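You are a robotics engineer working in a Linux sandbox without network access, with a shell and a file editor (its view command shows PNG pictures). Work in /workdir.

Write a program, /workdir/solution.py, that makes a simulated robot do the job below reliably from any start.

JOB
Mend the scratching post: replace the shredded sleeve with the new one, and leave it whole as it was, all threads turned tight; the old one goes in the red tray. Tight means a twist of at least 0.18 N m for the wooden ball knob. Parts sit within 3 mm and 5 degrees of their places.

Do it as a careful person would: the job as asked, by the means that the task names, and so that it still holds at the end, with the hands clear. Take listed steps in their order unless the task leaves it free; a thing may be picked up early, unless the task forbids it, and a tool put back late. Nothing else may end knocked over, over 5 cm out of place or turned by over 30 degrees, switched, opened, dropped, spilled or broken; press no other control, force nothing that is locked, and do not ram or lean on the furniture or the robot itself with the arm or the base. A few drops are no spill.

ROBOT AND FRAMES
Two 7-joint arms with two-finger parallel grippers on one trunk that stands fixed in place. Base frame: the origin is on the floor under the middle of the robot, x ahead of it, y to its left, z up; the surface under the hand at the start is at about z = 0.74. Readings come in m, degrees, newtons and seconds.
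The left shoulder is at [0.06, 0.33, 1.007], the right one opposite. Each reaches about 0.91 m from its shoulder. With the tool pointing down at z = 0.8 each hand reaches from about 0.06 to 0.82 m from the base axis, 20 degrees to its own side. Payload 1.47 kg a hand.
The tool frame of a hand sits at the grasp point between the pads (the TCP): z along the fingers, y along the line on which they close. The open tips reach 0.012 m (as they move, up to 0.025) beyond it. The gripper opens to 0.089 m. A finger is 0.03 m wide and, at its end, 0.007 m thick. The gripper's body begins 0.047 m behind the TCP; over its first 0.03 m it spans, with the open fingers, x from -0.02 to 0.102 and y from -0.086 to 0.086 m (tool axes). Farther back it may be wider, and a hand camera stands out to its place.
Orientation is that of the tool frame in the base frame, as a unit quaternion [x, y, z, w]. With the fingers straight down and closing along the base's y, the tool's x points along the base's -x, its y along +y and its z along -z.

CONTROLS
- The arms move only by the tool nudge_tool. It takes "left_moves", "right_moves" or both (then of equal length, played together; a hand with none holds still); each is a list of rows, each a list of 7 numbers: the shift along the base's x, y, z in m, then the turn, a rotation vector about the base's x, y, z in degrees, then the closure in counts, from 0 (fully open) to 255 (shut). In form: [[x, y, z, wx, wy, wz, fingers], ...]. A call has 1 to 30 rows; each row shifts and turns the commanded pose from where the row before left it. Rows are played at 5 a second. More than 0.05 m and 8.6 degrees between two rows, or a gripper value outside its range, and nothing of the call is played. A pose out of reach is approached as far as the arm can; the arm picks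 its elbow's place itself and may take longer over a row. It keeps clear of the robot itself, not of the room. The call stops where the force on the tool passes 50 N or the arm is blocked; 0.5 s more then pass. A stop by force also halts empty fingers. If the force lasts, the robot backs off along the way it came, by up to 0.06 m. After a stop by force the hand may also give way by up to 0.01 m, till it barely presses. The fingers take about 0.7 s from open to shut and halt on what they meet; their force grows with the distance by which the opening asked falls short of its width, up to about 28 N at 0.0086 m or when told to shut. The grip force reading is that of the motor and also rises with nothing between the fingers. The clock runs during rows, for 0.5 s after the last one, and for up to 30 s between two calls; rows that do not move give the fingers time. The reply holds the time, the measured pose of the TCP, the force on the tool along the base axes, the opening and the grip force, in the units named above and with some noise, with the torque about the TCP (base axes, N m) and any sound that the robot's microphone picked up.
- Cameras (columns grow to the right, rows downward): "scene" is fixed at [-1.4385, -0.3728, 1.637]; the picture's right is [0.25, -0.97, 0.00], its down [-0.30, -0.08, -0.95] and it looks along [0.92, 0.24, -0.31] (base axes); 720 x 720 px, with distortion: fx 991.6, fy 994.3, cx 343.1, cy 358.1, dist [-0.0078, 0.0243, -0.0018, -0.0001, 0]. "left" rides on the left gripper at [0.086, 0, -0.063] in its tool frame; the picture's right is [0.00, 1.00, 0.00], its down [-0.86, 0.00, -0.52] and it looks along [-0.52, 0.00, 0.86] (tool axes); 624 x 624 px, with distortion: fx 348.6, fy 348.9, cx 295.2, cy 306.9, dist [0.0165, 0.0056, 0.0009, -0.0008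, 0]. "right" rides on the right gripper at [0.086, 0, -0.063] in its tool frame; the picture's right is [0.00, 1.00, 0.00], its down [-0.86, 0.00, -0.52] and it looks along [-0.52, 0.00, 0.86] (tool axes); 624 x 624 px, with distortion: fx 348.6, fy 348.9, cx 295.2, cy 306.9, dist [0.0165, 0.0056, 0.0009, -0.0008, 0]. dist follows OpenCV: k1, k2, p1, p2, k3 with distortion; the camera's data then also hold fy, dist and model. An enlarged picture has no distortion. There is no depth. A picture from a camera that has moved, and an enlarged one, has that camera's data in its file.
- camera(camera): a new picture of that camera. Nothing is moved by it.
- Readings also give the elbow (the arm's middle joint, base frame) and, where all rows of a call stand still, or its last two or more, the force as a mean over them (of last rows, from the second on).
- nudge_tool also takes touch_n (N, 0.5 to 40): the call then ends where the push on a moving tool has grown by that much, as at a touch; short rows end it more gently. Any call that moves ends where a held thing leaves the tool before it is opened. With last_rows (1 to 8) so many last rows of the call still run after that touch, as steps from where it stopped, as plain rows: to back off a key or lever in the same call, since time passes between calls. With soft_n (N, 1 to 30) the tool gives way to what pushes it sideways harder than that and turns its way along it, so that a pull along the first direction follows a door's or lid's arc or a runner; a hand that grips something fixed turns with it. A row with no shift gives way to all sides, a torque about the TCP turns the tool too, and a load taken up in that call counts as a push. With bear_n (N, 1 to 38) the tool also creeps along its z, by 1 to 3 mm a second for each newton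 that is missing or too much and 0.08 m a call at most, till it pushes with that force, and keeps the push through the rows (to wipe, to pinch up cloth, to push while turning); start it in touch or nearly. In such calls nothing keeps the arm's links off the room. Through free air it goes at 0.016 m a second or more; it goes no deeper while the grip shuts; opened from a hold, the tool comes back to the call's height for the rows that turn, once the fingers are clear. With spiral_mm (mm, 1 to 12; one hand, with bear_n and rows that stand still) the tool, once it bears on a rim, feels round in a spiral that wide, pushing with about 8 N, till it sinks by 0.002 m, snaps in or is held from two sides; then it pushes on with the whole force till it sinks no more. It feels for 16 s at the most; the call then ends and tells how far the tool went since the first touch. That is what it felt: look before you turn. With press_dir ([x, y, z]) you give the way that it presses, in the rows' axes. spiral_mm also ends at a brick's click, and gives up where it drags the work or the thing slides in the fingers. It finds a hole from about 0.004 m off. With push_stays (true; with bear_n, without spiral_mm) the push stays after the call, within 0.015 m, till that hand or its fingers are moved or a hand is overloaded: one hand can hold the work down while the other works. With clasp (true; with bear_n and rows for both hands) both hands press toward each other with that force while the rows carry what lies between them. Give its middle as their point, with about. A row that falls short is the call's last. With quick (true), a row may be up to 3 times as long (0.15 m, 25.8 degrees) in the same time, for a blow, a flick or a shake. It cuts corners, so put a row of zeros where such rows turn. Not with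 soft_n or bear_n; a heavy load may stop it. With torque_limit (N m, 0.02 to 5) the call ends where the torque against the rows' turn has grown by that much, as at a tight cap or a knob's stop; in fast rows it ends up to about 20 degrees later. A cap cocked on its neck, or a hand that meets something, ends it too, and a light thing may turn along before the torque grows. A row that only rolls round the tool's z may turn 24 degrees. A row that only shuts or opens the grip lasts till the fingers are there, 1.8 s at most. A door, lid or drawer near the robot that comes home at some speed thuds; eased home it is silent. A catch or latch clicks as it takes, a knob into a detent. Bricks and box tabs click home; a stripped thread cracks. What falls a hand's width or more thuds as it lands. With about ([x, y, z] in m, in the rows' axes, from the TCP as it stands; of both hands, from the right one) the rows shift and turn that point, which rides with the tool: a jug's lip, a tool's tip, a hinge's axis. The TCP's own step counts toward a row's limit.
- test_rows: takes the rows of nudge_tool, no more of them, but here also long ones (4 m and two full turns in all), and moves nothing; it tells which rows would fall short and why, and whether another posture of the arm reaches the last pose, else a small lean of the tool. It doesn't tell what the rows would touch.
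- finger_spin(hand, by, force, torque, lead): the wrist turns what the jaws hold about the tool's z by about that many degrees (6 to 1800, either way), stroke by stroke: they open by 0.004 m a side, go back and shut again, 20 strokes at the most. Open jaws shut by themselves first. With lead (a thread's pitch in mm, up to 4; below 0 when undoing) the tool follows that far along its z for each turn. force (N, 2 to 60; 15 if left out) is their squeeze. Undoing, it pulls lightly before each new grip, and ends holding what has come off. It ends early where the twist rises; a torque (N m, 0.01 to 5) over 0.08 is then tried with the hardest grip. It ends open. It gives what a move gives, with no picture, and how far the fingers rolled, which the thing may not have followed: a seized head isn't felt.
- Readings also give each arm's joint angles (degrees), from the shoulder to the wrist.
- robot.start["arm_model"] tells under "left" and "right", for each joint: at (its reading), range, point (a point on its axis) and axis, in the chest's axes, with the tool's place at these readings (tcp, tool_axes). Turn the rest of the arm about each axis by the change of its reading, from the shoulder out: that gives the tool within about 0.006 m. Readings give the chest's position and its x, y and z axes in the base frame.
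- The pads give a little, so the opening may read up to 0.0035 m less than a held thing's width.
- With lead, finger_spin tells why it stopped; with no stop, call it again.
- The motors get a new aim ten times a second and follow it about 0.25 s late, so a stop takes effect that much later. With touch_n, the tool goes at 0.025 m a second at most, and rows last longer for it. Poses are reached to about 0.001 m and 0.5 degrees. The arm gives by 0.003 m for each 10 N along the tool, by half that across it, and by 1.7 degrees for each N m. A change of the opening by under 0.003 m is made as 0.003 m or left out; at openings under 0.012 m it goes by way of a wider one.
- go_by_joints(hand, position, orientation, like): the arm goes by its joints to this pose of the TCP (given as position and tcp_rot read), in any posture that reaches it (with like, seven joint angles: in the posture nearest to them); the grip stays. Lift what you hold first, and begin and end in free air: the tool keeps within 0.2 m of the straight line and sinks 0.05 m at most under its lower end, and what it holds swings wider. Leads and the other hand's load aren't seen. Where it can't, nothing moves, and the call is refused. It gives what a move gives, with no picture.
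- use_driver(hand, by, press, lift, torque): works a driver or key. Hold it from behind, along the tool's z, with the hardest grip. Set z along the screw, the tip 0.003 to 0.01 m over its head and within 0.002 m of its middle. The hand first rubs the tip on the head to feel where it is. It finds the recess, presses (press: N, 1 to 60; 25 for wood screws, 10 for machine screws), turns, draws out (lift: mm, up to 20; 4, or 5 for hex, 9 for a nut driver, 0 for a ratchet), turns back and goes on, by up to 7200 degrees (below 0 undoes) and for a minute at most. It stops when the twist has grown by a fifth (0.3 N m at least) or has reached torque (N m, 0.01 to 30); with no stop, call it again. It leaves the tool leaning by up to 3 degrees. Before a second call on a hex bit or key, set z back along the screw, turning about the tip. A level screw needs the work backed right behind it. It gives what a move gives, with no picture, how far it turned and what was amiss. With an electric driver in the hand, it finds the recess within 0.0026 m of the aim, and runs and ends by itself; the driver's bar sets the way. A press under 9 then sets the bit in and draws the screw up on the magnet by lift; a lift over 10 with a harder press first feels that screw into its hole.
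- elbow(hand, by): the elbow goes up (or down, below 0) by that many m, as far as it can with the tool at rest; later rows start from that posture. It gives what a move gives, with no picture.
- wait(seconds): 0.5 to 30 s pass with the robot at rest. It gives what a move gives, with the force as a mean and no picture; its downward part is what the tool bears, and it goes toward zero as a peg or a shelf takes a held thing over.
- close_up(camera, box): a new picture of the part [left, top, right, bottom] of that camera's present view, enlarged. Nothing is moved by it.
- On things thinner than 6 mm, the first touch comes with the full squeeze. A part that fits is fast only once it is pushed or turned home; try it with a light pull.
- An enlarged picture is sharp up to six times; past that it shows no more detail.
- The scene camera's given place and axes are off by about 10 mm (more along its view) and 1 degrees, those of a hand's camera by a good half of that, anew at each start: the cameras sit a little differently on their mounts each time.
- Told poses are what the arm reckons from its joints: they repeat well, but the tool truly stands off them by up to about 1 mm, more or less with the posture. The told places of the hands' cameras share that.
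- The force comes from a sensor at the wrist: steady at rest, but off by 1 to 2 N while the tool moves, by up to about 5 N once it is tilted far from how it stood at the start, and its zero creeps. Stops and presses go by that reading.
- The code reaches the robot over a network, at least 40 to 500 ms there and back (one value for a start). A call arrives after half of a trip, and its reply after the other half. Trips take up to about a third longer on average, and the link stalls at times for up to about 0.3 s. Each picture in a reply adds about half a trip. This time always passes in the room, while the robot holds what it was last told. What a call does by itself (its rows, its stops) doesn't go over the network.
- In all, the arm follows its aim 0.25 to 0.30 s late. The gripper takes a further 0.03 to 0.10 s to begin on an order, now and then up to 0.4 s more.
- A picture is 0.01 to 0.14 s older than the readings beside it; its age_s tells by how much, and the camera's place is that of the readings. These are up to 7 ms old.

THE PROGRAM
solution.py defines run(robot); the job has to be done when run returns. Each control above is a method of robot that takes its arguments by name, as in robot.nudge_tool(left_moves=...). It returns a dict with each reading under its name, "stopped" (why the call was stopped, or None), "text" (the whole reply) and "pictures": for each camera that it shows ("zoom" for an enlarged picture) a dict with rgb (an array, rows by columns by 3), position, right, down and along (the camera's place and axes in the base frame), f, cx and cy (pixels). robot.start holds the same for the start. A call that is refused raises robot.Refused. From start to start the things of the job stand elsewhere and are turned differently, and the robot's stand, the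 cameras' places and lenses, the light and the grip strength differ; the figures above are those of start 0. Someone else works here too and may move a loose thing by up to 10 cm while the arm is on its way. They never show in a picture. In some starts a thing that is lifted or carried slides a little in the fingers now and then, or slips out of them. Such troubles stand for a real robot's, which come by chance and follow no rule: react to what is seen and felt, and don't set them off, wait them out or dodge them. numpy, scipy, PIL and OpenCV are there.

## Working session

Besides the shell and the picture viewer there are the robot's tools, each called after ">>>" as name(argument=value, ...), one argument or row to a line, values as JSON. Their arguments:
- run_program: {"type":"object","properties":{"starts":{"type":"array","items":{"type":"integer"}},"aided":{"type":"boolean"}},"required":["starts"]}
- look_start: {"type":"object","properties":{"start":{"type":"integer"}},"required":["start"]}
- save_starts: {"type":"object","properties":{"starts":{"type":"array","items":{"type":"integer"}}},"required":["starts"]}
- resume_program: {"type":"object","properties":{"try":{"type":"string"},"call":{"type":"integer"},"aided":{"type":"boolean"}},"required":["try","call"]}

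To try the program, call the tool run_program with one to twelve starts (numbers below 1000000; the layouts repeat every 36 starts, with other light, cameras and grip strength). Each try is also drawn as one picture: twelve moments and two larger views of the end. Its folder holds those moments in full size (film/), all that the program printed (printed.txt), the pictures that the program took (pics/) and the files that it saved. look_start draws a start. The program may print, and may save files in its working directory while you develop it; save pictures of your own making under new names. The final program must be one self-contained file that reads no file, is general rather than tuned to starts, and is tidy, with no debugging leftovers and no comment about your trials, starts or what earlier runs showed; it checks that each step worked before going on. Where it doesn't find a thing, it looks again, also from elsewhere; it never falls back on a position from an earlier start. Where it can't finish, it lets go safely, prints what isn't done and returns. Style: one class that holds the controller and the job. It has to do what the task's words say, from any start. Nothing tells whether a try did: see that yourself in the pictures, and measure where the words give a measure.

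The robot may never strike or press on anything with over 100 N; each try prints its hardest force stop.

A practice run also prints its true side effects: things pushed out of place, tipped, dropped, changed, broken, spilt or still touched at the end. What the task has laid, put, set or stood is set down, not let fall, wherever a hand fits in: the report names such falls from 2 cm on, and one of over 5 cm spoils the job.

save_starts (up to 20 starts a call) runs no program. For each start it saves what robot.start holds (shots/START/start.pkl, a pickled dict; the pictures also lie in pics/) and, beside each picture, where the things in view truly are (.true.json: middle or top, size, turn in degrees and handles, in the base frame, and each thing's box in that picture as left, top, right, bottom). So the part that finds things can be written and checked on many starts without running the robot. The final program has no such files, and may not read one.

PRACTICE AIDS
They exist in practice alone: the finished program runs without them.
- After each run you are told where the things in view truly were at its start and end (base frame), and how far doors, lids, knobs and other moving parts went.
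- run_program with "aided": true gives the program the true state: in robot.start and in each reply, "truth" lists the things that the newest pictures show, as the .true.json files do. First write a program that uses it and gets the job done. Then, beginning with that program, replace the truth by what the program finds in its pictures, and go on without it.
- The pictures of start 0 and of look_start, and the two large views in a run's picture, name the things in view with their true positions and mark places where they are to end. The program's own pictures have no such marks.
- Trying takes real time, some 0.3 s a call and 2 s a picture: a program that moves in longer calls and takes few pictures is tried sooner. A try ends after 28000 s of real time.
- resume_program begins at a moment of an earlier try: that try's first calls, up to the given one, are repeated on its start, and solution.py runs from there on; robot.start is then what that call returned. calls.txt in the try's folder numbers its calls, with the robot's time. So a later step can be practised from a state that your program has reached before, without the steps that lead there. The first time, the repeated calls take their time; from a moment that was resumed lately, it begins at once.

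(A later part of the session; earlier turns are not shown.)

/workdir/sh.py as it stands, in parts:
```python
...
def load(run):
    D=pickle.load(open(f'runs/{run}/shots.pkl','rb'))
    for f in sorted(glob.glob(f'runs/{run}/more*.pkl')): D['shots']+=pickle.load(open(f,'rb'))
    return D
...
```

```bash
cd /workdir && cat src/e_job.py
```

```text
    # ------------------------------------------------------------------ the knob's thread

    def count_thread(self, degrees):
        self.threaded = min(max(self.threaded + degrees, 0.0), THREAD_DEGREES)
        if "knob" in self.parts:
            self.parts["knob"].foot = self.knob_seat()

    def spin(self, by):
        """Turn the knob along its thread, stroke by stroke; return why the turning stopped."""
        options = {"lead": PITCH_MM, "torque": TIGHT_NM} if by > 0 else {"lead": -PITCH_MM}
        stopped = self.command("finger_spin", hand=self.hand, by=by, force=30, **options)
        self.count_thread(self.state.get("fingers rolled", 0.0))
        return stopped

    def twist(self, degrees):
        """Turn the gripped knob in under a light push, or else out under a light pull; tell if it came away."""
        about = (self.load_foot() - self.pose()[0]) * [1, 1, 0] if self.held else np.zeros(3)
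        height = self.pose()[0][2]
        self.play([np.r_[np.zeros(5), -degrees / 8]] * 8, about=about.tolist(),
                  bear_n=4, soft_n=1.5, press_dir=[0, 0, -1 if degrees > 0 else 1])
        self.count_thread(degrees)
        return self.pose()[0][2] > height + 0.004

    def unscrew(self, stance):
        """Spin the knob nearly off, then twist it under a pull, so that it comes free without jamming."""
        q = self.joints()
        for _ in range(8):
            if self.threaded < 2 * STROKE:
                break
            if "come off" in self.spin(max(1.5 * STROKE - self.threaded, -1800)):
                return
        for _ in range(12):
            self.set_fingers(stance.width)
            self.roll_wrist(q)
            self.move((stance.at[0] + self.knob_seat() - stance.foot, stance.at[1]), step=0.005)
            self.set_fingers(0.0)
            if self.twist(-STROKE):
                return
        raise RuntimeError("the knob does not come off its thread")

    def start_thread(self, stance):
        """Feel the knob onto the stud and turn it in; a light pull shows that the thread has caught."""
        place, rot = stance.at
        for aside in (np.zeros(3), *0.002 * self.ring(UP, 6)):
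            self.move((place + aside + 0.01 * UP, rot), step=0.005)
            self.follow([self.shifted(-0.016 * UP)], 0.002, touch_n=3)
            self.settle()
            if self.pose()[0][2] < place[2] + 0.002:
                break
        else:
            raise RuntimeError("the knob does not go onto the stud")
        self.twist(STROKE)
        if self.twist(0):
            self.threaded = 0.0
            raise RuntimeError("the knob's thread does not catch")

    def tighten(self):
        """Spin the knob in until the twist rises; if that comes too soon or not at all, it has to go on anew."""
        stance = self.approach("knob", self.knob_seat())
        q = self.joints()
        twisted = any("twist" in self.spin(1800) for _ in range(8))
        self.tight = twisted and self.threaded > THREAD_DEGREES - 180
        if not self.tight:
            self.steps = [PLAN[0], PLAN[-1]]
        self.leave("knob", stance, q)
        if not self.tight:
            raise RuntimeError("the knob does not get tight at the end of its thread")

    # ------------------------------------------------------------------ handling the parts

    def load_foot(self):
        place, rot = self.pose()
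        return place + rot @ self.held.foot

    def approach(self, name, goal):
        """Bring open fingers round a part that is to go to a goal, following it if it has been moved."""
        self.use(self.able_hand(name))
        for _ in range(5):
            part = self.parts[name]
            for stance in self.stances(name, part.foot, part.axis, None, self.side_costs(name, goal)):
                self.last_stance = stance
                if self.travel(stance.near, stance.q_near, [stance.at, stance.above]):
                    break
            else:
                raise RuntimeError(f"the hand has no room or reach for {LABELS[name]}")
            self.set_fingers(stance.width)
            if self.recheck(name) > 0.006:
                continue
            part = self.parts[name]
            flipped = part.axis @ stance.axis < 0
            foot, axis = (part.foot + SLEEVE_LENGTH * part.axis, -part.axis) if flipped else (part.foot, part.axis)
            ahead = self.unit(stance.ahead - axis * (stance.ahead @ axis))
            stance = self.stance(name, foot, axis, ahead, stance.hold, stance.width)
            self.move(stance.at, step=0.01, touch_n=8)
            if self.recheck(name) < 0.005:
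                return stance
            self.move(stance.near, step=0.02)
        raise RuntimeError(f"{LABELS[name]} does not stay in one place")

    def leave(self, name, stance, q):
        """Let go of a part, back away from it and see that it stays."""
        self.set_fingers(stance.width)
        if name == "knob" and self.on_rod(stance.foot):
            self.roll_wrist(q)
        self.move((self.pose()[0] + stance.near[0] - stance.at[0], stance.near[1]), step=0.015)
        self.recheck(name)

    def pick(self, name, goal):
        """Grip a part and lift it clear; it is put back if more than its own weight hangs on it."""
        stance = self.approach(name, goal)
        q, free, screwed = self.joints(), self.force(), name == "knob" and self.on_rod(stance.foot)
        if screwed:
            self.unscrew(stance)
        self.set_fingers(0.0)
        width, gripped = self.reading("gripper_width"), self.pose()
        if abs(width - 2 * (BALL_RADIUS if name == "knob" else RADIUS)) > 0.006:
            raise RuntimeError(f"the fingers did not close on {LABELS[name]}")
        part = self.parts.pop(name)
        self.held = SimpleNamespace(name=name, width=width, foot=stance.hold.foot, axis=stance.hold.axis, cost=0.0)
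        stopped = self.follow([(stance.above[0], stance.above[1] @ stance.at[1].T @ gripped[1])], 0.015, touch_n=5)
        if stopped or self.force()[2] < free[2] - 6:
            self.follow([gripped], 0.015, touch_n=15)
            self.held, self.parts[name] = None, part
            raise RuntimeError(f"{LABELS[name]} does not come free")
        if screwed:
            self.threaded = 0.0
            self.roll_wrist(q)
        self.check_load()
        sag = (stance.above[0] + stance.above[1] @ stance.hold.foot - self.load_foot())[2]
        if sag > 0.003:
            self.follow([self.shifted(sag * UP)], 0.015)

    def places_for_load(self, place):
        """The place itself, if the load is held well enough for it; then free corners, to take it anew."""
        name = self.held.name
        usual = self.angle(self.held.axis, self.usual_holds(name, self.plate.middle)[0].axis) < 18
        if place == "tray" or place == "rod" and usual:
            yield place
        planned = self.corners.get(name)
        for index in sorted(range(4), key=lambda index: (index != planned, self.side_costs(name, self.corner(index)).min())):
            if self.gaps(self.corner(index) + 0.05 * UP) > RADIUS + 0.01:
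                self.corners[name] = index
                yield "corner"

    def carry(self, name, wanted):
        """Take the load to a place, or beside it where the rod shows well; return the place and its stance."""
        side_costs = SIDE_CHANGE * (np.arange(2) != (self.joints()[6] < 0))
        for place in self.places_for_load(wanted):
            for stance in self.stances(name, self.goal(name, place), UP, [self.held], side_costs):
                inward = self.unit((self.arms[self.hand].shoulder - stance.foot) * [1, 1, 0])
                entry = (stance.above[0] + 0.06 * inward * (place == "rod"), stance.above[1])
                q, self.last_stance = self.inverse(entry, stance.q_above), stance
                if self.travel(entry, stance.q_above if q is None else q, [stance.above, stance.at, stance.near]):
                    return place, stance
        raise RuntimeError(f"{LABELS[name]} cannot be set down as it is held")

    def aim(self, name, place, stance):
        """Hold the load upright over its place, going by pictures of both; return the final stance."""
        views = []
        for _ in range(5):
            views.append(self.check_load())
            if place == "rod":
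                self.find_rod(views)
            elif place == "tray":
                self.find_tray(views[-1:])
            stance = self.stance(name, self.goal(name, place), UP, stance.ahead, self.held, stance.width)
            miss = stance.above[0] - self.pose()[0]
            self.move(self.shifted(max(miss[2], 0) * UP), stance.above, step=0.015)
            if np.linalg.norm(miss) < (0.003 if place == "rod" else 0.008):
                return stance
        raise RuntimeError(f"{LABELS[name]} does not line up with its place")

    def settle(self):
        """Press the load down lightly while giving way to the sides."""
        self.play(np.zeros((8, 6)), bear_n=4, soft_n=1, press_dir=[0, 0, -1])

    def lower(self, goal):
        """Let the load down until it rests at the goal's height, easing it along the rod where it catches."""
        highest = goal[2] + (0.006 if self.on_rod(goal) else 0.012)
        for _ in range(12):
            height = self.load_foot()[2] - goal[2]
            if height < -0.015:
                break
            drop, step = (height - 0.006, 0.005) if height > 0.01 else (0.014, 0.002)
            if not self.follow([self.shifted(-drop * UP)], step, touch_n=4):
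                continue
            if self.load_foot()[2] > highest:
                self.check_load()
            if self.load_foot()[2] < highest:
                return
            if not self.on_rod(goal) or self.load_foot()[2] > ROD_TOP + 0.008:
                break
            self.settle()
        raise RuntimeError(f"{LABELS[self.held.name]} does not come to rest in its place")

    def put(self, name, place):
        place, stance = self.carry(name, place)
        stance, q = self.aim(name, place, stance), self.joints()
        if name == "knob" and place == "rod":
            self.start_thread(stance)
        else:
            self.lower(stance.foot)
        foot = self.goal(name, place) if place == "rod" else np.r_[self.load_foot()[:2], stance.foot[2]]
        self.held, self.parts[name] = None, SimpleNamespace(foot=foot, axis=UP)
        self.leave(name, stance, q)

    # ------------------------------------------------------------------ the job

    def is_at(self, name, place):
        part = self.parts.get(name)
        if part is None:
            return False
        if place == "tray":
            return (np.abs(self.inside(self.tray, part.foot + MIDDLE[name] * part.axis)) < TRAY_HALF - 0.025).all()
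        if place == "corner":
            return part.axis[2] > 0.98 and not self.on_rod(part.foot) and abs(part.foot[2] - PLATE_TOP) < 0.005
        return part.axis[2] > 0.98 and np.linalg.norm(part.foot - self.goal(name, place)) < 0.01

    def use_loaded_hand(self):
        self.use(next((hand for hand in HANDS if self.loads[hand]), self.hand))

    def bring(self, name, place):
        self.use_loaded_hand()
        for _ in range(3):
            if self.is_at(name, place):
                return
            if not self.held:
                self.pick(name, self.goal(name, place))
            self.put(name, place)
        if not self.is_at(name, place):
            raise RuntimeError(f"{LABELS[name]} does not get to its place")

    def back_off(self):
        """Free an empty hand of whatever it is at, and take it up."""
        if not self.held:
            self.set_fingers(min(max(self.reading("gripper_width") + 0.016, 0.07), OPEN))
        self.follow([self.shifted(0.03 * UP * (self.pose()[0][2] < SAFE_HEIGHT - 0.045))], 0.005, touch_n=6)
        self.rise()

    def withdraw(self):
        """Set down what is still held and take the hand away."""
        with suppress(*self.setbacks):
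            self.use_loaded_hand()
            if self.held:
                self.back_off()
                self.put(self.held.name, "corner")
        with suppress(*self.setbacks):
            if self.held:
                self.follow([self.shifted((TABLE - 0.005 - self.load_foot()[2]) * UP)], 0.005, touch_n=4)
        self.held = None
        with suppress(*self.setbacks):
            self.back_off()
            self.rest()

    def mend(self):
        """Work through the steps. After a setback, look where everything is, but first try a held part again."""
        straight_on = False
        for _ in range(TRIES):
            try:
                if not self.corners:
                    self.survey()
                else:
                    self.back_off()
                    if not straight_on:
                        self.find_work(self.look_around())
                while self.steps:
                    self.bring(*self.steps[0])
                    del self.steps[0]
                if not self.tight:
                    self.tighten()
                break
            except self.setbacks as setback:
                print(f"Setback: {setback}.")
                self.failed_stances += [self.last_stance] if self.last_stance else []
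                straight_on, self.last_stance = bool(self.held) and not straight_on, None
        self.withdraw()
        left = [f"bringing {LABELS[name]} to the {place}" for name, place in self.steps]
        left += [] if self.tight else ["tightening the knob"]
        print("Not done: " + ", ".join(left) + "." if left else "The post is mended.")


def run(robot):
    PostRepair(robot).mend()
```

```bash
cd /workdir && cat src/d_vision.py src/d2_fit.py
```

```text
    # ------------------------------------------------------------------ pictures

    def view(self, hand, reply):
        """An undistorted picture of a hand camera with its told place."""
        picture = reply["pictures"][hand]
        lens = np.array([[picture["f"], 0, picture["cx"]], [0, picture.get("fy", picture["f"]), picture["cy"]], [0, 0, 1]])
        told = np.column_stack([picture["right"], picture["down"], picture["along"]])
        view = SimpleNamespace(
            hand=hand, lens=lens, told=(np.array(picture["position"]), Rotation.from_matrix(told).as_matrix()),
            rgb=cv2.undistort(np.asarray(picture["rgb"], np.uint8), lens, np.array(picture.get("dist", np.zeros(5)))),
            tool=(np.array(self.state[hand + "_position"]), Rotation.from_quat(self.state[hand + "_tcp_rot"]).as_matrix()),
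            valid=cv2.undistort(np.ones(picture["rgb"].shape[:2], np.uint8), lens, np.array(picture.get("dist", np.zeros(5)))),
            width=self.state[hand + "_gripper_width"], others={}, layers={})
        view.eye, view.rot = self.camera_pose(view, self.mounts[hand])
        if self.held:
            view.others[self.held.name] = (self.load_foot(), view.tool[1] @ self.held.axis)
        return view

    def look(self):
        self.command("wait", seconds=0.5)
        return self.view(self.hand, self.robot.camera(camera=self.hand))

    def camera_pose(self, view, mount):
        place, rot = view.told
        return place + rot @ mount[:3], rot @ self.turn(mount[3:])

    @staticmethod
    def project(view, points):
        matrix = view.lens @ view.rot.T
        local = matrix @ points.reshape(-1, 3).T - (matrix @ view.eye)[:, None]
        return (local[:2] / np.maximum(local[2], 1e-3)).T.reshape(*points.shape[:-1], 2)

    @staticmethod
    def match_features(views):
        """Pairs of views (i, j) and the rays in each to the same feature."""
        sift = cv2.SIFT_create(2500, contrastThreshold=0.02, enable_precise_upscale=True)
        features, matches = [], []
        for view in views:
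            keys, codes = sift.detectAndCompute(cv2.cvtColor(view.rgb, cv2.COLOR_RGB2GRAY), None)
            pixels = np.array([(*key.pt, 1.0) for key in keys])
            features.append((pixels, np.sqrt(codes / codes.sum(axis=1, keepdims=True))))
        for (i, (pixels_i, codes_i)), (j, (pixels_j, codes_j)) in itertools.combinations(enumerate(features), 2):
            unlike = 1 - codes_i @ codes_j.T
            partner = unlike.argmin(axis=1)
            best, second = np.partition(unlike, 1, axis=1)[:, :2].T
            good = (best < 0.64 * second) & (unlike.argmin(axis=0)[partner] == np.arange(len(partner)))
            good &= np.linalg.norm(pixels_i - pixels_j[partner], axis=1) > 4  # else it is on the hand itself
            matches += [(i, j, a, b) for a, b in zip(pixels_i[good] @ np.linalg.inv(views[i].lens).T,
                                                     pixels_j[partner[good]] @ np.linalg.inv(views[j].lens).T)]
        return [np.array(column) for column in zip(*matches)]

    def finger_target(self, views):
        """A view of an open hand, points on its fingers' edges, and each pixel's distance from those edges."""
        brightest = np.max([cv2.cvtColor(view.rgb, cv2.COLOR_RGB2GRAY) for view in views], axis=0)
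        clear = cv2.threshold((45 * np.log(brightest + 10.0)).astype(np.uint8), 0, 1, cv2.THRESH_OTSU)[1]
        distance = cv2.distanceTransform(clear, cv2.DIST_L2, 0) - cv2.distanceTransform(1 - clear, cv2.DIST_L2, 0)
        edges = np.linspace(FINGER_EDGES[:, 0], FINGER_EDGES[:, 1], 25).reshape(-1, 3) + [0, views[-1].width / 2, 0]
        place, rot = views[-1].tool
        return views[-1], place + np.vstack([edges, edges * [1, -1, 1]]) @ rot.T, cv2.GaussianBlur(distance, (0, 0), 1)

    def calibrate(self, views):
        """Find how the cameras sit: rays to the same feature meet, and the fingers show where they are.

        Returns the features' places.
        """
        first, second, rays_a, rays_b = self.match_features(views)
        targets = [self.finger_target([view for view in views if view.hand == hand]) for hand in HANDS]

        def finger_misses(mounts):
            for (view, edges, distance), mount in zip(targets, mounts.reshape(2, 6)):
                view.eye, view.rot = self.camera_pose(view, mount)
                yield map_coordinates(distance, self.project(view, edges).T[::-1], order=1, output=float, mode="nearest")

        def rays(mounts):
            poses = [self.camera_pose(view, mounts.reshape(2, 6)[HANDS.index(view.hand)]) for view in views]
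            eyes, rots = (np.array(column) for column in zip(*poses))
            return (eyes[first], eyes[second] - eyes[first],
                    np.einsum("nij,nj->ni", rots[first], rays_a), np.einsum("nij,nj->ni", rots[second], rays_b))

        def misses(mounts):
            _, base, a, b = rays(mounts)
            normal_a, normal_b = np.cross(base, a), np.cross(base, b)
            return views[0].lens[0, 0] * (a * normal_b).sum(axis=1) / np.sqrt((normal_a ** 2 + normal_b ** 2).sum(axis=1))

        mounts, spread = np.zeros(12), np.tile([0.008] * 3 + [0.015] * 3, 2)
        for gate, finger_gate, scale in ((25, 0, 4.0), (6, 0, 1.0), (6, 14, 3.0), (3, 4, 0.7)):
            keep, sure = np.abs(misses(mounts)) < gate, np.abs([*finger_misses(mounts)]) < finger_gate
            mounts = least_squares(
                lambda x: np.r_[misses(x)[keep], np.array([*finger_misses(x)])[sure], 0.3 * x / spread],
                mounts, loss="cauchy", f_scale=scale, x_scale=spread).x
        if keep.sum() < 100:
            raise RuntimeError("the pictures have too little in common to calibrate the cameras")
        self.mounts = dict(zip(HANDS, mounts.reshape(2, 6)))
        for view in views:
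            view.eye, view.rot = self.camera_pose(view, self.mounts[view.hand])
        eye, base, a, b = (column[keep] for column in rays(mounts))
        normal = np.cross(a, b)
        return eye + a * ((np.cross(base, b) * normal).sum(axis=1) / (normal ** 2).sum(axis=1))[:, None]

    @staticmethod
    def log_colours(view):
        smooth = cv2.GaussianBlur(view.rgb.astype(np.float32), (0, 0), 0.8)
        return np.log((smooth + 4) / (290 - smooth))

    def colours_at(self, views, points):
        """The colours of a grid of points in each view, masked where it does not show them."""
        colours, hidden = [], []
        for view in views:
            pixels = np.clip(self.project(view, points), -9, 9999).astype(np.float32)
            colours.append(cv2.remap(self.log_colours(view), pixels, None, cv2.INTER_NEAREST))
            hidden.append(cv2.remap(self.layers(view, "plate"), pixels, None, cv2.INTER_NEAREST)[..., [3, 3, 3]] == 0)
        return np.ma.masked_array(colours, hidden)

    def balance_colours(self, views):
        """Judge each camera's colour cast by the post's plate, whose own tint may account for some of it."""
        spots = self.seat(PLATE_TOP) + 0.085 * self.ring(UP, 40)[None]
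        for hand in HANDS:
            colours = self.colours_at([view for view in views if view.hand == hand], spots).reshape(-1, 3)
            self.casts[hand] = 0.6 * (np.ma.median(colours - colours[:, 1:2], axis=0) - PLATE_COLOUR).filled(0)
        for view in views:
            view.layers.clear()

    def vivid_things(self, views):
        """Points a hand's width over small, strongly coloured things on the table, which may show no features."""
        points = np.mgrid[0.15:1.0:0.005, -0.55:0.55:0.005, :1].T[0] + (TABLE + 0.03) * UP
        vividness = self.colours_at(views, points).ptp(axis=-1)
        standing_out = cv2.morphologyEx(vividness.min(axis=0).filled(0), cv2.MORPH_TOPHAT, np.ones((17, 17)))
        return points[(standing_out > 0.9) & (vividness.count(axis=0) >= 4)] + 0.07 * UP

    def map_clutter(self, points):
        """Keep the well confirmed points that stand on the table apart from the work, as columns."""
        points = points[(points[:, 2] > TABLE + 0.02) & (points[:, 2] < SAFE_HEIGHT) & (points[:, 0] > 0.15)]
        points = points[KDTree(points).query_ball_point(points, 0.012, return_length=True) >= 3]
        apart = (np.abs(self.inside(self.plate, points)) > PLATE_HALF + 0.01).any(axis=1)
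        apart &= (np.abs(self.inside(self.tray, points)) > TRAY_HALF + 0.015).any(axis=1)
        apart &= np.linalg.norm((points - self.parts["new"].foot)[:, :2], axis=1) > RADIUS + 0.025
        columns = [(x, y, z) for x, y, top in points[apart] for z in np.arange(top, TABLE, -0.015)]
        self.clutter = KDTree(np.unique(np.round(np.array(columns + [(0, 0, 0)]) / 0.008), axis=0) * 0.008)

    def look_around(self):
        """Views over the table, each round from other spots; a hand with a load waits aside."""
        aside = 0.05 * min(self.rounds, 1) * self.heading(137 * self.rounds)
        self.rounds += 1
        views = []
        for hand, place, yaw, tilt in sorted(SURVEY, key=lambda spot: spot[0] != self.hand):
            if not self.loads[hand]:
                self.use(hand)
                pose = (place + aside, self.tool_axes(self.heading(yaw), tilt))
                q = self.posture(pose)
                self.rise()
                with suppress(self.robot.Refused):
                    if q is not None:
                        self.swing(pose, q)
                        views.append(self.look())
        return views

    # ------------------------------------------------------------------ finding things by their outlines

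    def outline(self, view, name, feet, axes, band, count):
        """Points inside and outside the outline that a thing shows the camera, one row for each pose.

        The axis of the plate or the tray is its level heading.
        """
        feet, axes, sight = feet[:, None], axes[:, None], view.eye - feet[:, None]
        share = (2 * np.arange(count)[:, None] + 1) / count - 1
        grow = band * (0.15 + 0.85 * (0.618 * np.arange(count)[:, None] % 1)) * np.array([-1, 1])[:, None, None, None]
        pieces = []
        if name == "core":
            return feet + (CORE_RADIUS + grow) * self.ring(UP, count)
        if name in BOXES:
            (length, width), top = BOXES[name]
            across = np.cross(UP, axes)
            for out, along, reach, span in ((axes, across, length, width), (across, axes, width, length)):
                for sign in (-1, 1):
                    wall_seen = sign * (sight * out).sum(axis=-1, keepdims=True) > reach
                    pieces.append(feet + sign * (reach + grow) * out + 0.8 * span * share * along
                                  + np.where(wall_seen, TABLE, top) * UP)
            return np.concatenate(pieces, axis=2)
        bottom, top, radius = self.bare_rod() if name == "rod" else OUTLINES[name]
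        height = (sight * axes).sum(axis=-1, keepdims=True)
        toward = self.unit(sight - height * axes)
        side = np.cross(axes, toward)
        graze = np.arccos(np.minimum(radius / (sight * toward).sum(axis=-1, keepdims=True), 1))
        flank = (bottom + top + 0.9 * share * (top - bottom)) / 2
        curves = [(sign * graze, flank) for sign in (-1, 1)] * (name != "knob")
        for hidden, level in ((height > bottom, bottom - grow), (height < top, top + grow)):
            curves.append((np.where(hidden, share * graze, np.pi + share * (np.pi - graze)), level))
        for phase, level in curves:
            pieces.append(feet + level * axes + (radius + grow) * (np.cos(phase) * toward + np.sin(phase) * side))
        if name == "knob":
            sight = sight - BALL_HEIGHT * axes
            seen = BALL_RADIUS / np.sqrt(1 - BALL_RADIUS ** 2 / (sight ** 2).sum(axis=-1, keepdims=True))
            for phase in (np.pi * share / 2, np.pi * share / 2 + np.pi):
                rim = np.cos(phase) * side + np.sin(phase) * np.cross(self.unit(sight), side)
                pieces.append(feet + BALL_HEIGHT * axes + (seen + grow) * rim)
        return np.concatenate(pieces, axis=2)

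    def bare_rod(self):
        covered = [part.foot[2] + SLEEVE_LENGTH for part in self.parts.values() if self.on_rod(part.foot)]
        return min(max(covered, default=PLATE_TOP), ROD_TOP), ROD_TOP - ROD_CHAMFER, ROD_RADIUS

    def layers(self, view, name):
        """A picture as bytes for brightness, warmth, likeness to a thing's colour, and where nothing else is."""
        hidden = [other for other in view.others if other != name]
        key = (name if name in ("tray", "blue", "plate") else "wood", *hidden)
        if key not in view.layers:
            red, green, blue = (self.log_colours(view) - self.casts[view.hand]).transpose(2, 0, 1)
            warmth = red - blue
            hue = (expit(green) - expit(blue)) / np.maximum(expit(red) - expit(blue), 0.001)
            redness = np.clip((0.36 - np.abs(hue - 0.04)) / 0.12, 0, 1) * np.clip(warmth / 0.3 - 1, 0, 1)
            likeness = {"tray": redness, "blue": np.clip(-warmth / 0.7 - 1, 0, 1), "plate": np.clip(warmth, -1, 0.8) + 0.5,
                        "wood": np.clip((warmth - 0.35) / 0.6, 0, 1) * (1 - redness)}[key[0]]
            free = cv2.erode(view.valid, np.ones((5, 5)), borderValue=0)
            (place, rot), tip, half = view.tool, self.fingertip(view.width) + 0.002, view.width / 2
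            covers = [place + np.array([(x, side * y, z) for x in (-0.018, 0.018) for y, z in (
                (half - 0.001, tip), (half + 0.012, tip), (half, -0.045), (half + 0.045, -0.045))]) @ rot.T for side in (-1, 1)]
            covers += [self.outline(view, other, *np.array(view.others[other])[:, None], 0.003, 12)[1, 0] for other in hidden]
            for cover in covers:
                cv2.fillConvexPoly(free, cv2.convexHull(self.project(view, cover).astype(np.int32)), 0)
            view.layers[key] = np.clip(np.dstack([green, warmth, likeness, free]) * BYTE_GAIN + BYTE_ZERO + 0.5, 0, 255).astype(np.uint8)
        return view.layers[key]

    def contrast(self, views, names, poses, band, count=24):
        """For each pose (foot, axis): how well the outlines of things stand out, and how much of them shows.

        Names map to heights above the foot. The band is how far off an outline may be.
        """
        total, shown = np.zeros((2, len(poses)))
        for view, (name, height) in itertools.product(views, names.items()):
            pixel = np.linalg.norm(np.r_[poses[0, :2], max(poses[0, 2] + height, TABLE)] - view.eye) / view.lens[0, 0]
            points = self.outline(view, name, poses[:, :3] + height * UP, self.unit(poses[:, 3:]), max(band, 3 * pixel), count)
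            pixels = np.clip(self.project(view, points), -9, 9999).astype(np.float32)
            inner, outer = ([(layer - zero) / gain for layer, zero, gain in zip(
                cv2.split(cv2.remap(self.layers(view, name), side, None, cv2.INTER_LINEAR)), BYTE_ZERO, BYTE_GAIN)] for side in pixels)
            step, free = np.hypot(inner[0] - outer[0], inner[1] - outer[1]), inner[3] * outer[3]
            total += (free * (inner[2] - outer[2] + inner[2] * step / (step + 0.5))).mean(axis=1) / 2
            shown += free.mean(axis=1)
        return total, shown

    def fit(self, views, names, foot, axis, shifts, turns=(), pivot=0.0):
        """The pose within some shifts and turns (about a point on the axis) at which outlines fit best."""
        start = np.r_[foot, axis]
        sways = [np.cross(np.radians(turn), axis) for turn in turns]
        basis = np.array([np.r_[shift, 0, 0, 0] for shift in shifts] + [np.r_[-pivot * sway, sway] for sway in sways])
        random, band = np.random.default_rng(0), min(np.abs(basis[:, :3]).max() / 2, 0.008)
        trials = random.uniform(-1, 1, (60 * len(basis) ** 2, len(basis)))
        for _ in range(4 + 2 * len(basis)):
            scores = self.contrast(views, names, start + trials @ basis, band)[0] - 0.03 * np.abs(trials).sum(axis=1)
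            best = trials[np.argsort(-scores)[:12 + 4 * len(basis)]]
            trials = np.clip(random.multivariate_normal(best.mean(axis=0), 1.8 * np.cov(best.T), 60 * len(basis)), -1.2, 1.2)
            band *= 0.7
        pose = start + best.mean(axis=0) @ basis
        total, shown = self.contrast(views, names, pose[None], 0.003)
        return SimpleNamespace(foot=pose[:3], axis=self.unit(pose[3:]), quality=total[0] / max(shown[0], 0.25 * len(views)))

    def search(self, views, names, poses, *freedom):
        """Fit from the most promising of many poses and return the best result."""
        scores = np.concatenate([self.contrast(views, names, chunk, 0.02, 8)[0]
                                 for chunk in np.array_split(poses, len(poses) // 300 + 1)])
        fits = []
        for _ in range(min(len(poses), 4)):
            pose = poses[np.argmax(scores)]
            scores[np.linalg.norm((poses - pose) * [1, 1, 1, 0.05, 0.05, 0.05], axis=1) < 0.03] = -np.inf
            fits.append(self.fit(views, names, pose[:3], pose[3:], *freedom))
        return max(fits, key=lambda fit: fit.quality)

    @staticmethod
    def table_poses(step, axes):
        return np.array([(x, y, 0, *axis) for x in np.arange(0.14, 0.92, step) for y in np.arange(-0.5, 0.55, step)
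                         for axis in axes])

    @staticmethod
    def found(fit, kind, label):
        if fit.quality < LEAST_FIT[kind]:
            raise RuntimeError(f"{label} is not seen")
        return fit

    @staticmethod
    def yaw_of(axis):
        return np.degrees(np.arctan2(axis[1], axis[0]))

    def move_post(self, foot):
        """Take note of where the post stands; what is on its plate goes along."""
        shift = (foot - self.plate.middle) * [1, 1, 0]
        for part in self.parts.values():
            if (np.abs(self.inside(self.plate, part.foot)) < PLATE_HALF).all():
                part.foot = part.foot + shift
        self.plate.middle = self.plate.middle + shift

    def post_outlines(self):
        names = {name: part.foot[2] for name, part in self.parts.items() if self.on_rod(part.foot)}
        return names if "blue" in names else {"rod": 0.0, **names}

    def find_post(self, views):
        """Find where the post stands, by what is on its rod, and how its plate is turned."""
        fit = self.fit(views, self.post_outlines(), self.plate.middle, UP, 0.012 * LEVEL)
        if fit.quality < LEAST_FIT["far"]:
            fit = self.search(views, self.post_outlines(), self.table_poses(0.012, [UP]), 0.012 * LEVEL)
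        self.move_post(self.found(fit, "post", "the post").foot)
        poses = np.array([np.r_[fit.foot, self.heading(self.plate.yaw + turn)] for turn in range(-44, 45, 2)])
        self.plate.yaw = self.yaw_of(poses[np.argmax(self.contrast(views, {"plate": 0}, poses, 0.006)[0]), 3:])

    def find_rod(self, views):
        """Measure the rod's place from close by; inside the blue sleeve, it goes by that sleeve's core."""
        names = self.post_outlines()
        kind, names = ("rod", names) if "rod" in names else ("core", {"core": KNOB_SEAT})
        self.move_post(self.found(self.fit(views, names, self.plate.middle, UP, 0.012 * LEVEL), kind, "the rod").foot)

    def find_tray(self, views, anywhere=False):
        freedom = (0.016 * LEVEL, [16 * UP])
        fit = self.fit(views, {"tray": 0}, self.tray.middle, self.heading(self.tray.yaw), *freedom)
        kind = "far tray" if anywhere else "tray"
        if anywhere and fit.quality < LEAST_FIT[kind] + 0.1:
            poses = self.table_poses(0.02, [self.heading(yaw) for yaw in range(0, 180, 20)])
            fit = self.search(views, {"tray": 0}, poses, *freedom)
        self.tray = SimpleNamespace(middle=self.found(fit, kind, "the red tray").foot, yaw=self.yaw_of(fit.axis))

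    def ground(self, points):
        """The height of the table, the plate or the tray under points."""
        on_plate = (np.abs(self.inside(self.plate, points)) < PLATE_HALF).all(axis=-1)
        in_tray = (np.abs(self.inside(self.tray, points)) < TRAY_HALF).all(axis=-1)
        return np.where(on_plate, PLATE_TOP, np.where(in_tray, TRAY_FLOOR, TABLE))

    def refit(self, views, name):
        """Fit a part close to where it is thought to be."""
        part = self.parts[name]
        return self.fit(views, {name: 0}, part.foot, part.axis, 0.012 * LEVEL, [12 * UP] * int(part.axis[2] < 0.9), MIDDLE[name])

    def find_standing(self, views, name, around=np.zeros(3), reach=np.inf):
        """The best fit of a part standing on free ground within reach of a place."""
        poses = self.table_poses(0.012, [UP])
        poses[:, 2] = self.ground(poses[:, :3])
        free = self.gaps(poses[:, :3] + MIDDLE[name] * UP, [name]) > 0.008
        close = np.linalg.norm(poses[:, :3] - around, axis=1) < reach
        return self.search(views, {name: 0}, poses[free & close], 0.012 * LEVEL)

    def find_lying(self, views, name):
        """The best fit of a part lying on free ground, or leaning on an edge."""
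        dip, height = (0.26, BALL_RADIUS) if name == "knob" else (0.0, RADIUS)
        poses = self.table_poses(0.016, [self.unit(self.heading(yaw) - dip * UP) for yaw in range(0, 360 if dip else 180, 30)])
        poses[:, 2] = self.ground(poses[:, :3]) + height
        poses = poses[self.gaps(poses[:, :3]) > 0.008]
        poses[:, :3] -= MIDDLE[name] * poses[:, 3:]
        freedom = (0.016 * np.eye(3), 20 * np.eye(3), MIDDLE[name])
        fit = self.search(views, {name: 0}, poses, *freedom)
        return self.fit(views, {name: 0}, fit.foot, fit.axis, *freedom)

    def locate(self, views, name):
        """Find a part anywhere: back on the rod, standing or lying."""
        stacked = sum(self.on_rod(part.foot) for part in self.parts.values())
        seat = self.knob_seat() if name == "knob" else self.seat(LOWER_SEAT + stacked * SLEEVE_LENGTH)
        others = {"rod": (self.plate.middle, UP), **{other: (part.foot, part.axis) for other, part in self.parts.items()}}
        masked = [SimpleNamespace(**{**vars(view), "others": others, "layers": {}}) for view in views]
        fits = [self.fit(views, {name: 0}, seat, UP, 0.002 * LEVEL), self.find_standing(masked, name)]
        if max(fit.quality for fit in fits) < LEAST_FIT["sure"]:
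            fits.append(self.find_lying(masked, name))
        self.parts[name] = self.found(max(fits, key=lambda fit: fit.quality), "far", LABELS[name])

    def find_work(self, views):
        """Find the post, the tray, and each part that is not in the hand."""
        self.find_post(views)
        self.find_tray(views, anywhere=True)
        for name in list(self.parts):
            if not self.on_rod(self.parts[name].foot):
                self.parts[name] = self.refit(views, name)
                if self.parts[name].quality < LEAST_FIT["far"]:
                    del self.parts[name]
        carried = [load.name for load in self.loads.values() if load]
        for name in LABELS:
            if name not in [*self.parts, *carried]:
                self.locate(views, name)

    def survey(self):
        """Look over the table with both hands; calibrate the cameras, find everything and plan the work."""
        self.use("left")
        views = self.start_views + self.look_around()
        points = self.calibrate(views)
        self.find_post(views)
        self.balance_colours(views)
        self.find_work(views)
        self.map_clutter(np.vstack([points, self.vivid_things(views)]))
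        self.plan_work()

    def recheck(self, name):
        """Take a close look at a part and return how far it is from where it was thought to be."""
        view, before = self.look(), self.parts[name].foot
        fit = self.refit([view], name)
        if fit.quality < LEAST_FIT["far"] and not self.on_rod(before):
            nearby = self.find_standing([view], name, before, 0.13)
            fit = nearby if nearby.quality > LEAST_FIT["far"] else fit
        if fit.quality < LEAST_FIT["close"]:
            del self.parts[name]
            raise RuntimeError(f"{LABELS[name]} is not where it was")
        if self.on_rod(before):
            self.move_post(fit.foot)
        else:
            self.parts[name] = fit
        return np.linalg.norm(self.parts[name].foot - before)

    def check_load(self):
        """Measure how the load sits in the fingers, unless the camera has it end on; return the view."""
        view, held = self.look(), self.held
        if held.axis[0] > 0.5:
            return view
        place, rot = view.tool
        foot, axis, side = place + rot @ held.foot, rot @ held.axis, rot[:, 1]
        ahead, knob = self.unit(np.cross(side, axis)), held.name == "knob"
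        fits = [self.fit([view], {held.name: 0}, foot, axis, [0.5 * slide * ahead, 0.002 * side, slide * axis],
                         [sway * side] + [sway * ahead] * knob, (place - foot) @ axis)
                for slide, sway in ((0.006, 4), (0.014, 25) if knob else (0.04, 12))]
        fit = self.found(fits[int(fits[1].quality > fits[0].quality + 0.01)], "close", LABELS[held.name] + " in the hand")
        held.foot, held.axis = (fit.foot - place) @ rot, fit.axis @ rot
        return view
```

```bash
cd /workdir && cat src/dev.py few.py; echo ------; cat plan_test.py pt.sh; echo -----; cat ds.py; echo -----; cat stat.py; echo ----; cat surv.py; echo ---; cat prof.py; ls v | head -80
```

```text
# ================= development harness =================
import pickle, time, traceback, copy
NAMES = {"knob": "wooden ball knob", "blue": "blue sleeve", "old": "shredded sleeve", "new": "new sleeve"}
np.set_printoptions(precision=4, suppress=True, linewidth=200)
def mm(v): return "[" + " ".join("%.1f" % (1000 * x) for x in v) + "]"
class Dev(PostRepair):
    def __init__(self, robot):
        self.logf = open("log.txt", "w", buffering=1); self.truth = {}; self.shots = []; self.tag = ""; self.fits = []
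        super().__init__(robot); self.learn(robot.start)
    def log(self, *a): print(*a, file=self.logf)
    def learn(self, r):
        for t in r.get("truth") or []: self.truth[t["name"]] = t
    def command(self, control, **a):
        try: return super().command(control, **a)
        finally:
            self.learn(self.state); r = self.reading
            o = {k: v for k, v in a.items() if k not in ("hand", "position", "orientation", "like", "about", "force", "lead") and not k.endswith("moves")}
            n = len(a.get(self.hand + "_moves", []))
            extra = " | ".join(x for x in self.state["text"].split("\n") if not x.startswith(("left", "right", "chest", "time", "stopped")))
            if control != "wait" or self.tag == "force":
                self.log(f"  {self.state['time']:6.1f} {self.hand[0]} {control[:6]}{n or ''} {o or ''} p{r('position')} F{r('contact_force')} w{r('gripper_width')} q{[round(x) for x in r('joint angles')]} {(self.state['stopped'] or '')[:110]} {extra}")
    def force(self):
        self.tag = "force"; f = super().force(); self.tag = ""; return f
    def view(self, hand, reply):
        v = super().view(hand, reply); self.learn(reply)
        st = [f.name for f in traceback.extract_stack()][-8:-1]
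        self.shots.append(dict(hand=hand, lens=v.lens, told=v.told, tool=v.tool, width=v.width, png=cv2.imencode(".png", v.rgb)[1], truth=copy.deepcopy(self.truth), fresh=[t["name"] for t in reply.get("truth") or []],
                               held=copy.deepcopy(self.held), parts=copy.deepcopy(self.parts), plate=copy.deepcopy(self.plate), tray=copy.deepcopy(self.tray), stack=st, time=self.state["time"], valid=np.packbits(v.valid)))
        return v
    def fit(self, views, names, *a):
        f = super().fit(views, names, *a); self.fits.append("%s:%.2f" % ("+".join(names), f.quality)); return f
    def qs(self):
        s = " ".join(self.fits); self.fits = []; return s
    def err(self, name, foot, axis):
        t = self.truth.get(NAMES[name])
        if not t: return "at " + mm(foot) + " tilt %.1f" % self.angle(axis, UP)
        return "err " + mm(foot + axis * (0.0295 if name == "knob" else 0.051) - t["centre"]) + " tilt %.1f/%s" % (self.angle(axis, UP), t["tilt"])
    def find_post(self, views): self.postlog(super().find_post, views)
    def find_rod(self, views): self.postlog(super().find_rod, views)
    def postlog(self, f, views):
        try: f(views)
        finally:
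            t = self.truth.get("scratching post base")
            self.log("   V post #%d" % len(self.shots), len(views), "err " + mm(self.plate.middle[:2] - t["centre"][:2]) + " yaw %.1f" % ((self.plate.yaw - t["yaw"] + 45) % 90 - 45) if t else mm(self.plate.middle), self.qs())
    def find_tray(self, views, anywhere=False):
        try: super().find_tray(views, anywhere)
        finally:
            t = self.truth.get("post scrap")
            self.log("   V tray #%d" % len(self.shots), len(views), "err " + mm(self.tray.middle[:2] - t["top"][:2]) + " yaw %.1f" % ((self.tray.yaw - t["yaw"] + 90) % 180 - 90) if t else mm(self.tray.middle), self.qs())
    def find_work(self, views):
        t = time.process_time()
        try: super().find_work(views)
        finally: self.log("   V work", [(n, self.err(n, p.foot, p.axis)) for n, p in self.parts.items()], self.qs(), "cpu %.0f" % (time.process_time() - t))
    def recheck(self, name):
        d = -1
        try: d = super().recheck(name); return d
        finally:
            p = self.parts.get(name); self.log("   V recheck #%d" % len(self.shots), name, "moved %.1f" % (1000 * d), p and self.err(name, p.foot, p.axis), self.qs())
    def check_load(self):
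        h = self.held; f = h.foot
        try: return super().check_load()
        finally:
            p, R = self.pose(); self.log("   V load #%d" % len(self.shots), h.name, "shift", mm(R @ (h.foot - f)), self.err(h.name, p + R @ h.foot, R @ h.axis), self.qs())
    def pick(self, name, goal): self.log("PICK", name); super().pick(name, goal)
    def put(self, name, place): self.log("PUT", name, place); super().put(name, place)
    def tighten(self): self.log("TIGHTEN"); super().tighten(); self.log("TIGHT", self.threaded)
    def back_off(self): self.log("BACKOFF"); super().back_off()
    def plan_work(self): super().plan_work(); self.log("PLAN", self.knob_hand, self.knob_tilt, self.corners, "clutter", self.clutter.n)
def run(robot):
    J = KIND(robot)
    import builtins
    def pr(*a, **k):
        builtins.print(*a, **k)
        if "file" not in k: J.log("PRINT", *a); J.log("".join(traceback.format_exc().splitlines(True)[-9:-1:2]) if "Setback" in str(a) else "")
    globals()["print"] = pr
    try: J.mend()
    except Exception: J.log(traceback.format_exc()); builtins.print(traceback.format_exc()[-300:])
    finally:
        pickle.dump(dict(shots=J.shots[:40], mounts=J.mounts, start={k: v for k, v in robot.start.items() if k != "pictures"}, clutter=J.clutter.data), open("shots.pkl", "wb"))
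        for k in (1, 2):
            if J.shots[40 * k:]: pickle.dump(J.shots[40 * k:40 * k + 40], open(f"more{k}.pkl", "wb"))
TRIES = 6
------
import sys,time,numpy as np
from types import SimpleNamespace as NS
from tools import *
src=''.join(open('src/'+f).read() for f in('a_head.py','b_kin.py','c_plan.py'))
exec(src); PostRepair.view=lambda *a:None
np.set_printoptions(precision=3,suppress=True,linewidth=170)
def world(s):
    S=start(s); T=truth(s); J=PostRepair(NS(start=S,Refused=KeyError))
    b=T['scratching post base']; t=T['post scrap']
    J.plate=NS(middle=np.r_[b['centre'][:2],0],yaw=b['yaw']); J.tray=NS(middle=np.r_[t['top'][:2],0],yaw=t['yaw'])
    J.parts={'knob':NS(foot=J.seat(KNOB_SEAT),axis=UP),'blue':NS(foot=J.seat(UPPER_SEAT),axis=UP),'old':NS(foot=J.seat(LOWER_SEAT),axis=UP),'new':NS(foot=np.r_[T['new sleeve']['centre'][:2],TABLE],axis=UP)}
    if 'leaflet' in T:
        L=T['leaflet']; a=J.heading(L['yaw']); c=np.cross(UP,a)
        J.clutter=KDTree([np.r_[L['centre'][:2],TABLE+0.265*h]+a*u-c*0.096*(1-h) for h in np.linspace(0.1,1,6) for u in np.linspace(-.21,.21,11)])
    return J
if __name__=='__main__':
  for s in (map(int,sys.argv[1:]) if len(sys.argv)>1 else range(36)):
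    J=world(s); t0=time.time(); J.plan_work(); t1=time.time()-t0
    out=f"{s:2d} {J.knob_hand[0]} {J.knob_tilt:.0f} corners k{(J.plate.yaw+45+90*J.corners['knob'])%360:.0f} b{(J.plate.yaw+45+90*J.corners['blue'])%360:.0f} t{t1:.1f} |"
    for name,goal in (('knob',J.corner(J.corners['knob'])),('blue',J.corner(J.corners['blue'])),('old',J.tray.middle+TRAY_FLOOR*UP),('new',J.seat(LOWER_SEAT)),('blue',J.seat(UPPER_SEAT)),('knob',J.seat(KNOB_SEAT))):
        J.hand=J.hand_for(name)
        try:
            sc=J.side_costs(name,goal); a=next(J.stances(name,J.parts[name].foot,side_costs=sc)); part=J.parts.pop(name)
            b=next(J.stances(name,goal,UP,J.usual_holds(name,goal)[:1],8.0*(np.arange(2)!=a.side)))
            J.held=NS(name=name,foot=(part.foot-a.at[0])@a.at[1],axis=UP@a.at[1]); J.state[J.hand+'_gripper_width']=0.04 if name=='knob' else 0.056
            r=J.route(a.above,b.above,a.q_above); J.held=None
            y=lambda st:np.degrees(np.arctan2(st.ahead[1],st.ahead[0]))
            out+=f" {name[0]} {y(a):4.0f}/{a.room*1e3:2.0f}>{y(b):4.0f}/{b.room*1e3:2.0f} "+((f"{len(r[0])}:{np.abs(r[1][-1]-b.q_above).max():.1f}"+('' if J.track([b.above,b.at,b.near],r[1][-1]) else 'STUCK')) if r else 'NOROUTE')+('n' if min(a.width,b.width)==0.072 else ' ')+'|'
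        except StopIteration as e: out+=f' {name} FAIL|'
        J.parts[name]=NS(foot=goal,axis=UP)
    print(out,flush=True)
python3 plan_test.py $(seq 0 17) > v/p1.txt & python3 plan_test.py $(seq 18 35) > v/p2.txt; wait; cat v/p1.txt v/p2.txt | sed 's/| k[^|]*|$//; s/corners //; s/  */ /g; s/ [23]:0\.[0-7]//g; s/k [-0-9]*\/25>/k/; s/ b [0-9]*\/58>/b/; s/> [0-9]*\/58//; s/ t[0-9.]* //'
-----
import sys,glob,pickle,numpy as np,cv2
from types import SimpleNamespace as NS
from sh import *
exec(open('/workdir/main.py').read())
np.set_printoptions(precision=3,suppress=True,linewidth=190)
NAMES = {"knob": "wooden ball knob", "blue": "blue sleeve", "old": "shredded sleeve", "new": "new sleeve"}
RUNS=sorted(r.split('/')[1] for r in glob.glob('runs/01[67]_start*/shots.pkl'))
import os
MOUNTS={k:v for f in glob.glob('v/mounts*.pkl') for k,v in pickle.load(open(f,'rb')).items()}
class Off(PostRepair):
    def view(self,*a): return None
def job(D):
    J=Off(NS(start=D["start"],Refused=KeyError)); J.mounts=MOUNTS.get(str(D['mounts']['right']),D['mounts']); J.clutter=KDTree(D['clutter']); return J
def mkview(J,s):
    v=NS(hand=s['hand'],lens=s['lens'],told=s['told'],rgb=rgb(s),tool=s['tool'],width=s['width'],layers={},others={s['held'].name:(s['tool'][0]+s['tool'][1]@s['held'].foot,s['tool'][1]@s['held'].axis)} if s['held'] else {}); v.valid=(v.rgb.max(2)>0).astype(np.uint8); v.valid=cv2.morphologyEx(v.valid,cv2.MORPH_CLOSE,np.ones((3,3)))
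    v.eye,v.rot=J.camera_pose(v,J.mounts[v.hand]); return v
def tpart(s,n):
    t=s['truth'].get(NAMES[n])
    return t and NS(foot=np.array(t['centre'])-UP*(0.0295 if n=='knob' else 0.051),axis=UP,tilt=t['tilt'])
def tbox(s):
    b,t=s['truth']['scratching post base'],s['truth']['post scrap']
    return NS(middle=np.r_[b['centre'][:2],0],yaw=b['yaw']),NS(middle=np.r_[t['top'][:2],0],yaw=t['yaw'])
def draw(J,v,name,foot,axis,col,im,sc=1):
    P=J.outline(v,name,np.array(foot)[None],np.array(axis)[None],0,24)[0,0]
    for p in J.project(v,P): cv2.circle(im,tuple(np.round(16*((p+.5)*sc-.5)).astype(int)),16,col,-1,cv2.LINE_AA,4)
def restore(J,s):
    import copy
    J.parts,J.plate,J.tray,J.held,J.hand=copy.deepcopy((s['parts'],s['plate'],s['tray'],s['held'],s['hand']))

def balanced(D):
    J=job(D); J.plate=tbox(D['shots'][9])[0]; J.balance_colours([mkview(J,s) for s in D['shots'][:10]]); return J
def spy(J):
    J.fits=[]; f0=J.fit
    def fit(*a):
        f=f0(*a); J.fits.append(round(float(f.quality),2)); return f
    J.fit=fit
-----
import sys,glob,re,collections,numpy as np
Q=collections.defaultdict(list)
for f in sorted(glob.glob(f'runs/{sys.argv[1]}_*/log.txt')):
    ev=[]
    for l in open(f):
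        m=re.findall(r'([\w+]+):(-?[\d.]+)',l) if l.startswith('   V') and 'V work' not in l else None
        if m: Q[l.split()[1]+' '+m[-1][0]].append(max(float(x[1]) for x in m))
        if 'V recheck' in l and float(l.split()[5])>5: ev.append(l.split()[3]+' moved '+l.split()[5])
        if 'V load' in l:
            s=np.array(re.search(r'shift \[(.*?)\]',l).group(1).split(),float)
            if np.linalg.norm(s)>4: ev.append(l.split()[3]+' slid %.0f'%np.linalg.norm(s))
    if ev: print(f.split('/')[1],ev)
print({k:(min(v),round(float(np.median(v)),2)) for k,v in sorted(Q.items())})
----
from ds import *
def surveys():
    out={}
    for f in sorted(glob.glob('runs/0[1-9]*/shots.pkl')):
        run=f.split('/')[1]
        if int(run[:3])<16 or run[:3] in('018','019','021','023') or not os.path.exists(f'runs/{run}/film.png') or os.path.getsize(f)<4e6: continue
        out[int(run.split('start')[1])%36]=run
    return dict(sorted(out.items()))
def sv(run):
    D=pickle.load(open(f'runs/{run}/shots.pkl','rb')); J=balanced(D); S=D['shots'][:10]; J.plate,J.tray=tbox(S[-1]); J.parts={n:tpart(S[-1],n) for n in NAMES}
    return J,[mkview(J,s) for s in S]
if __name__=='__main__':
    ims=[];lab=[]
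    for k,run in surveys().items():
        J,V=sv(run); g=np.mgrid[1.0:0.15:-0.004,0.5:-0.35:-0.004]; P=np.dstack([g[0],g[1],np.full_like(g[0],TABLE)])
        T=np.array([cv2.remap(np.where(J.layers(v,'plate')[...,3:]>0,v.rgb,np.nan).astype(np.float32),J.project(v,P).astype(np.float32),None,0,borderValue=[np.nan]*3) for v in V])
        ims.append(np.nan_to_num(np.nanmedian(T,0)).astype(np.uint8)); lab.append(str(k))
    mont(ims,lab,8,170); print(list(surveys()))
---
from ds import *
import time,resource,cProfile,pstats
def mem(t): print(t,'peak MB',resource.getrusage(0).ru_maxrss//1024,'cpu %.1f'%time.process_time(),flush=True)
mem('import')
D=load(sys.argv[1]); S=D['shots'][:10]; D['shots']=None; J=job(D); J.mounts={h:np.zeros(6) for h in HANDS}; V=[mkview(J,s) for s in S]; mem('load')
pr=cProfile.Profile(); len(sys.argv)>2 and pr.enable()
P=J.calibrate(V); mem('calib'); J.find_post(V); mem('post'); J.find_tray(V,True); mem('tray'); J.locate(V,'new'); mem('new'); J.map_clutter(P); J.plan_work(); mem('plan')
print(J.plate,J.tray,J.parts['new'],J.corners)
if len(sys.argv)>2: pr.disable(); pstats.Stats(pr).sort_stats('tottime').print_stats(14)
a.jpg
a.png
b.png
c0
c1
clutter0.pkl
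clutter1.pkl
clutter11.pkl
clutter12.pkl
clutter14.pkl
clutter18.pkl
clutter19.pkl
clutter2.pkl
clutter20.pkl
clutter22.pkl
clutter23.pkl
clutter24.pkl
clutter25.pkl
clutter26.pkl
clutter28.pkl
clutter29.pkl
clutter3.pkl
clutter30.pkl
clutter31.pkl
clutter32.pkl
clutter33.pkl
clutter34.pkl
clutter35.pkl
clutter4.pkl
clutter5.pkl
clutter6.pkl
clutter7.pkl
clutter8.pkl
clutter9.pkl
d1.txt
d2.txt
ev0.pkl
ev1.pkl
m0.jpg
m1.jpg
m2.jpg
m3.jpg
m4.jpg
m5.jpg
mounts0.pkl
mounts1.pkl
p1.txt
p2.txt
plan0.pkl
plan1.pkl
plan10.pkl
plan11.pkl
plan12.pkl
plan13.pkl
plan14.pkl
plan15.pkl
plan16.pkl
plan17.pkl
plan18.pkl
plan19.pkl
plan2.pkl
plan20.pkl
plan21.pkl
plan22.pkl
plan23.pkl
plan24.pkl
plan25.pkl
plan26.pkl
plan27.pkl
plan28.pkl
plan29.pkl
plan3.pkl
plan30.pkl
plan31.pkl
plan32.pkl
plan33.pkl
plan34.pkl
plan35.pkl
plan4.pkl
plan5.pkl
```

```bash
cd /workdir && python3 -c "
import pickle
c=pickle.load(open('v/clutter9.pkl','rb')); print(type(c), getattr(c,'shape',None))
"; cat tools.py | head -40; cat sh.py; cat sub.py; ls runs | tail -30
```

```text
<class 'numpy.ndarray'> (2028, 3)
import json, pickle, numpy as np
def truth(s):
    T={}
    for c in ('scene','left','right'):
        for t in json.load(open(f'/workdir/shots/{s}/pics/000_{c}.true.json'))['things']:
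            T.setdefault(t['name'],dict(t,seen=[]))
            if 'box' in t: T[t['name']]['seen'].append(c[0])
    return T
def start(s): return pickle.load(open(f'/workdir/shots/{s}/start.pkl','rb'))
import sys,pickle,numpy as np,cv2
from types import SimpleNamespace
import glob
def load(run):
    D=pickle.load(open(f'runs/{run}/shots.pkl','rb'))
    for f in sorted(glob.glob(f'runs/{run}/more*.pkl')): D['shots']+=pickle.load(open(f,'rb'))
    return D
def rgb(s): return cv2.imdecode(s['png'],1)
def mont(ims,labels,cols,size,out='v/a.png'):
    T=[]
    for im,l in zip(ims,labels):
        t=cv2.resize(im,(size,size),interpolation=cv2.INTER_AREA).copy(); cv2.putText(t,l,(3,13),0,0.42,(0,0,0),3); cv2.putText(t,l,(3,13),0,0.42,(0,255,0),1); T.append(t)
    while len(T)%cols: T.append(np.zeros_like(T[0]))
    cv2.imwrite(out,np.vstack([np.hstack(T[i:i+cols]) for i in range(0,len(T),cols)])[...,::-1])
if __name__=='__main__':
    D=load(sys.argv[1]); a,b=int(sys.argv[2]),int(sys.argv[3]); S=D['shots'][a:b]
    mont([rgb(s) for s in S],[f"{a+i} {s['stack'][-3]} {s['stack'][-2]}" for i,s in enumerate(S)],6,260); print(len(D['shots']))
def sub(f,a,b,n=1):
    f='/workdir/src/'+f; s=open(f).read(); assert s.count(a)>=1,(f,a); open(f,'w').write(s.replace(a,b,n))
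def between(f,a,b,new):
    f='/workdir/src/'+f; s=open(f).read(); i=s.index(a); j=s.index(b,i); open(f,'w').write(s[:i]+new+s[j:])
026_start11
026_start19
026_start24
026_start25
026_start26
026_start35
027_start11
027_start19
027_start29
027_start32
027_start35
027_start7
028_start100
028_start101
028_start102
028_start103
028_start104
028_start105
028_start106
028_start107
029_start108
029_start109
029_start110
029_start111
029_start112
029_start113
029_start114
029_start115
029_start116
029_start117
```

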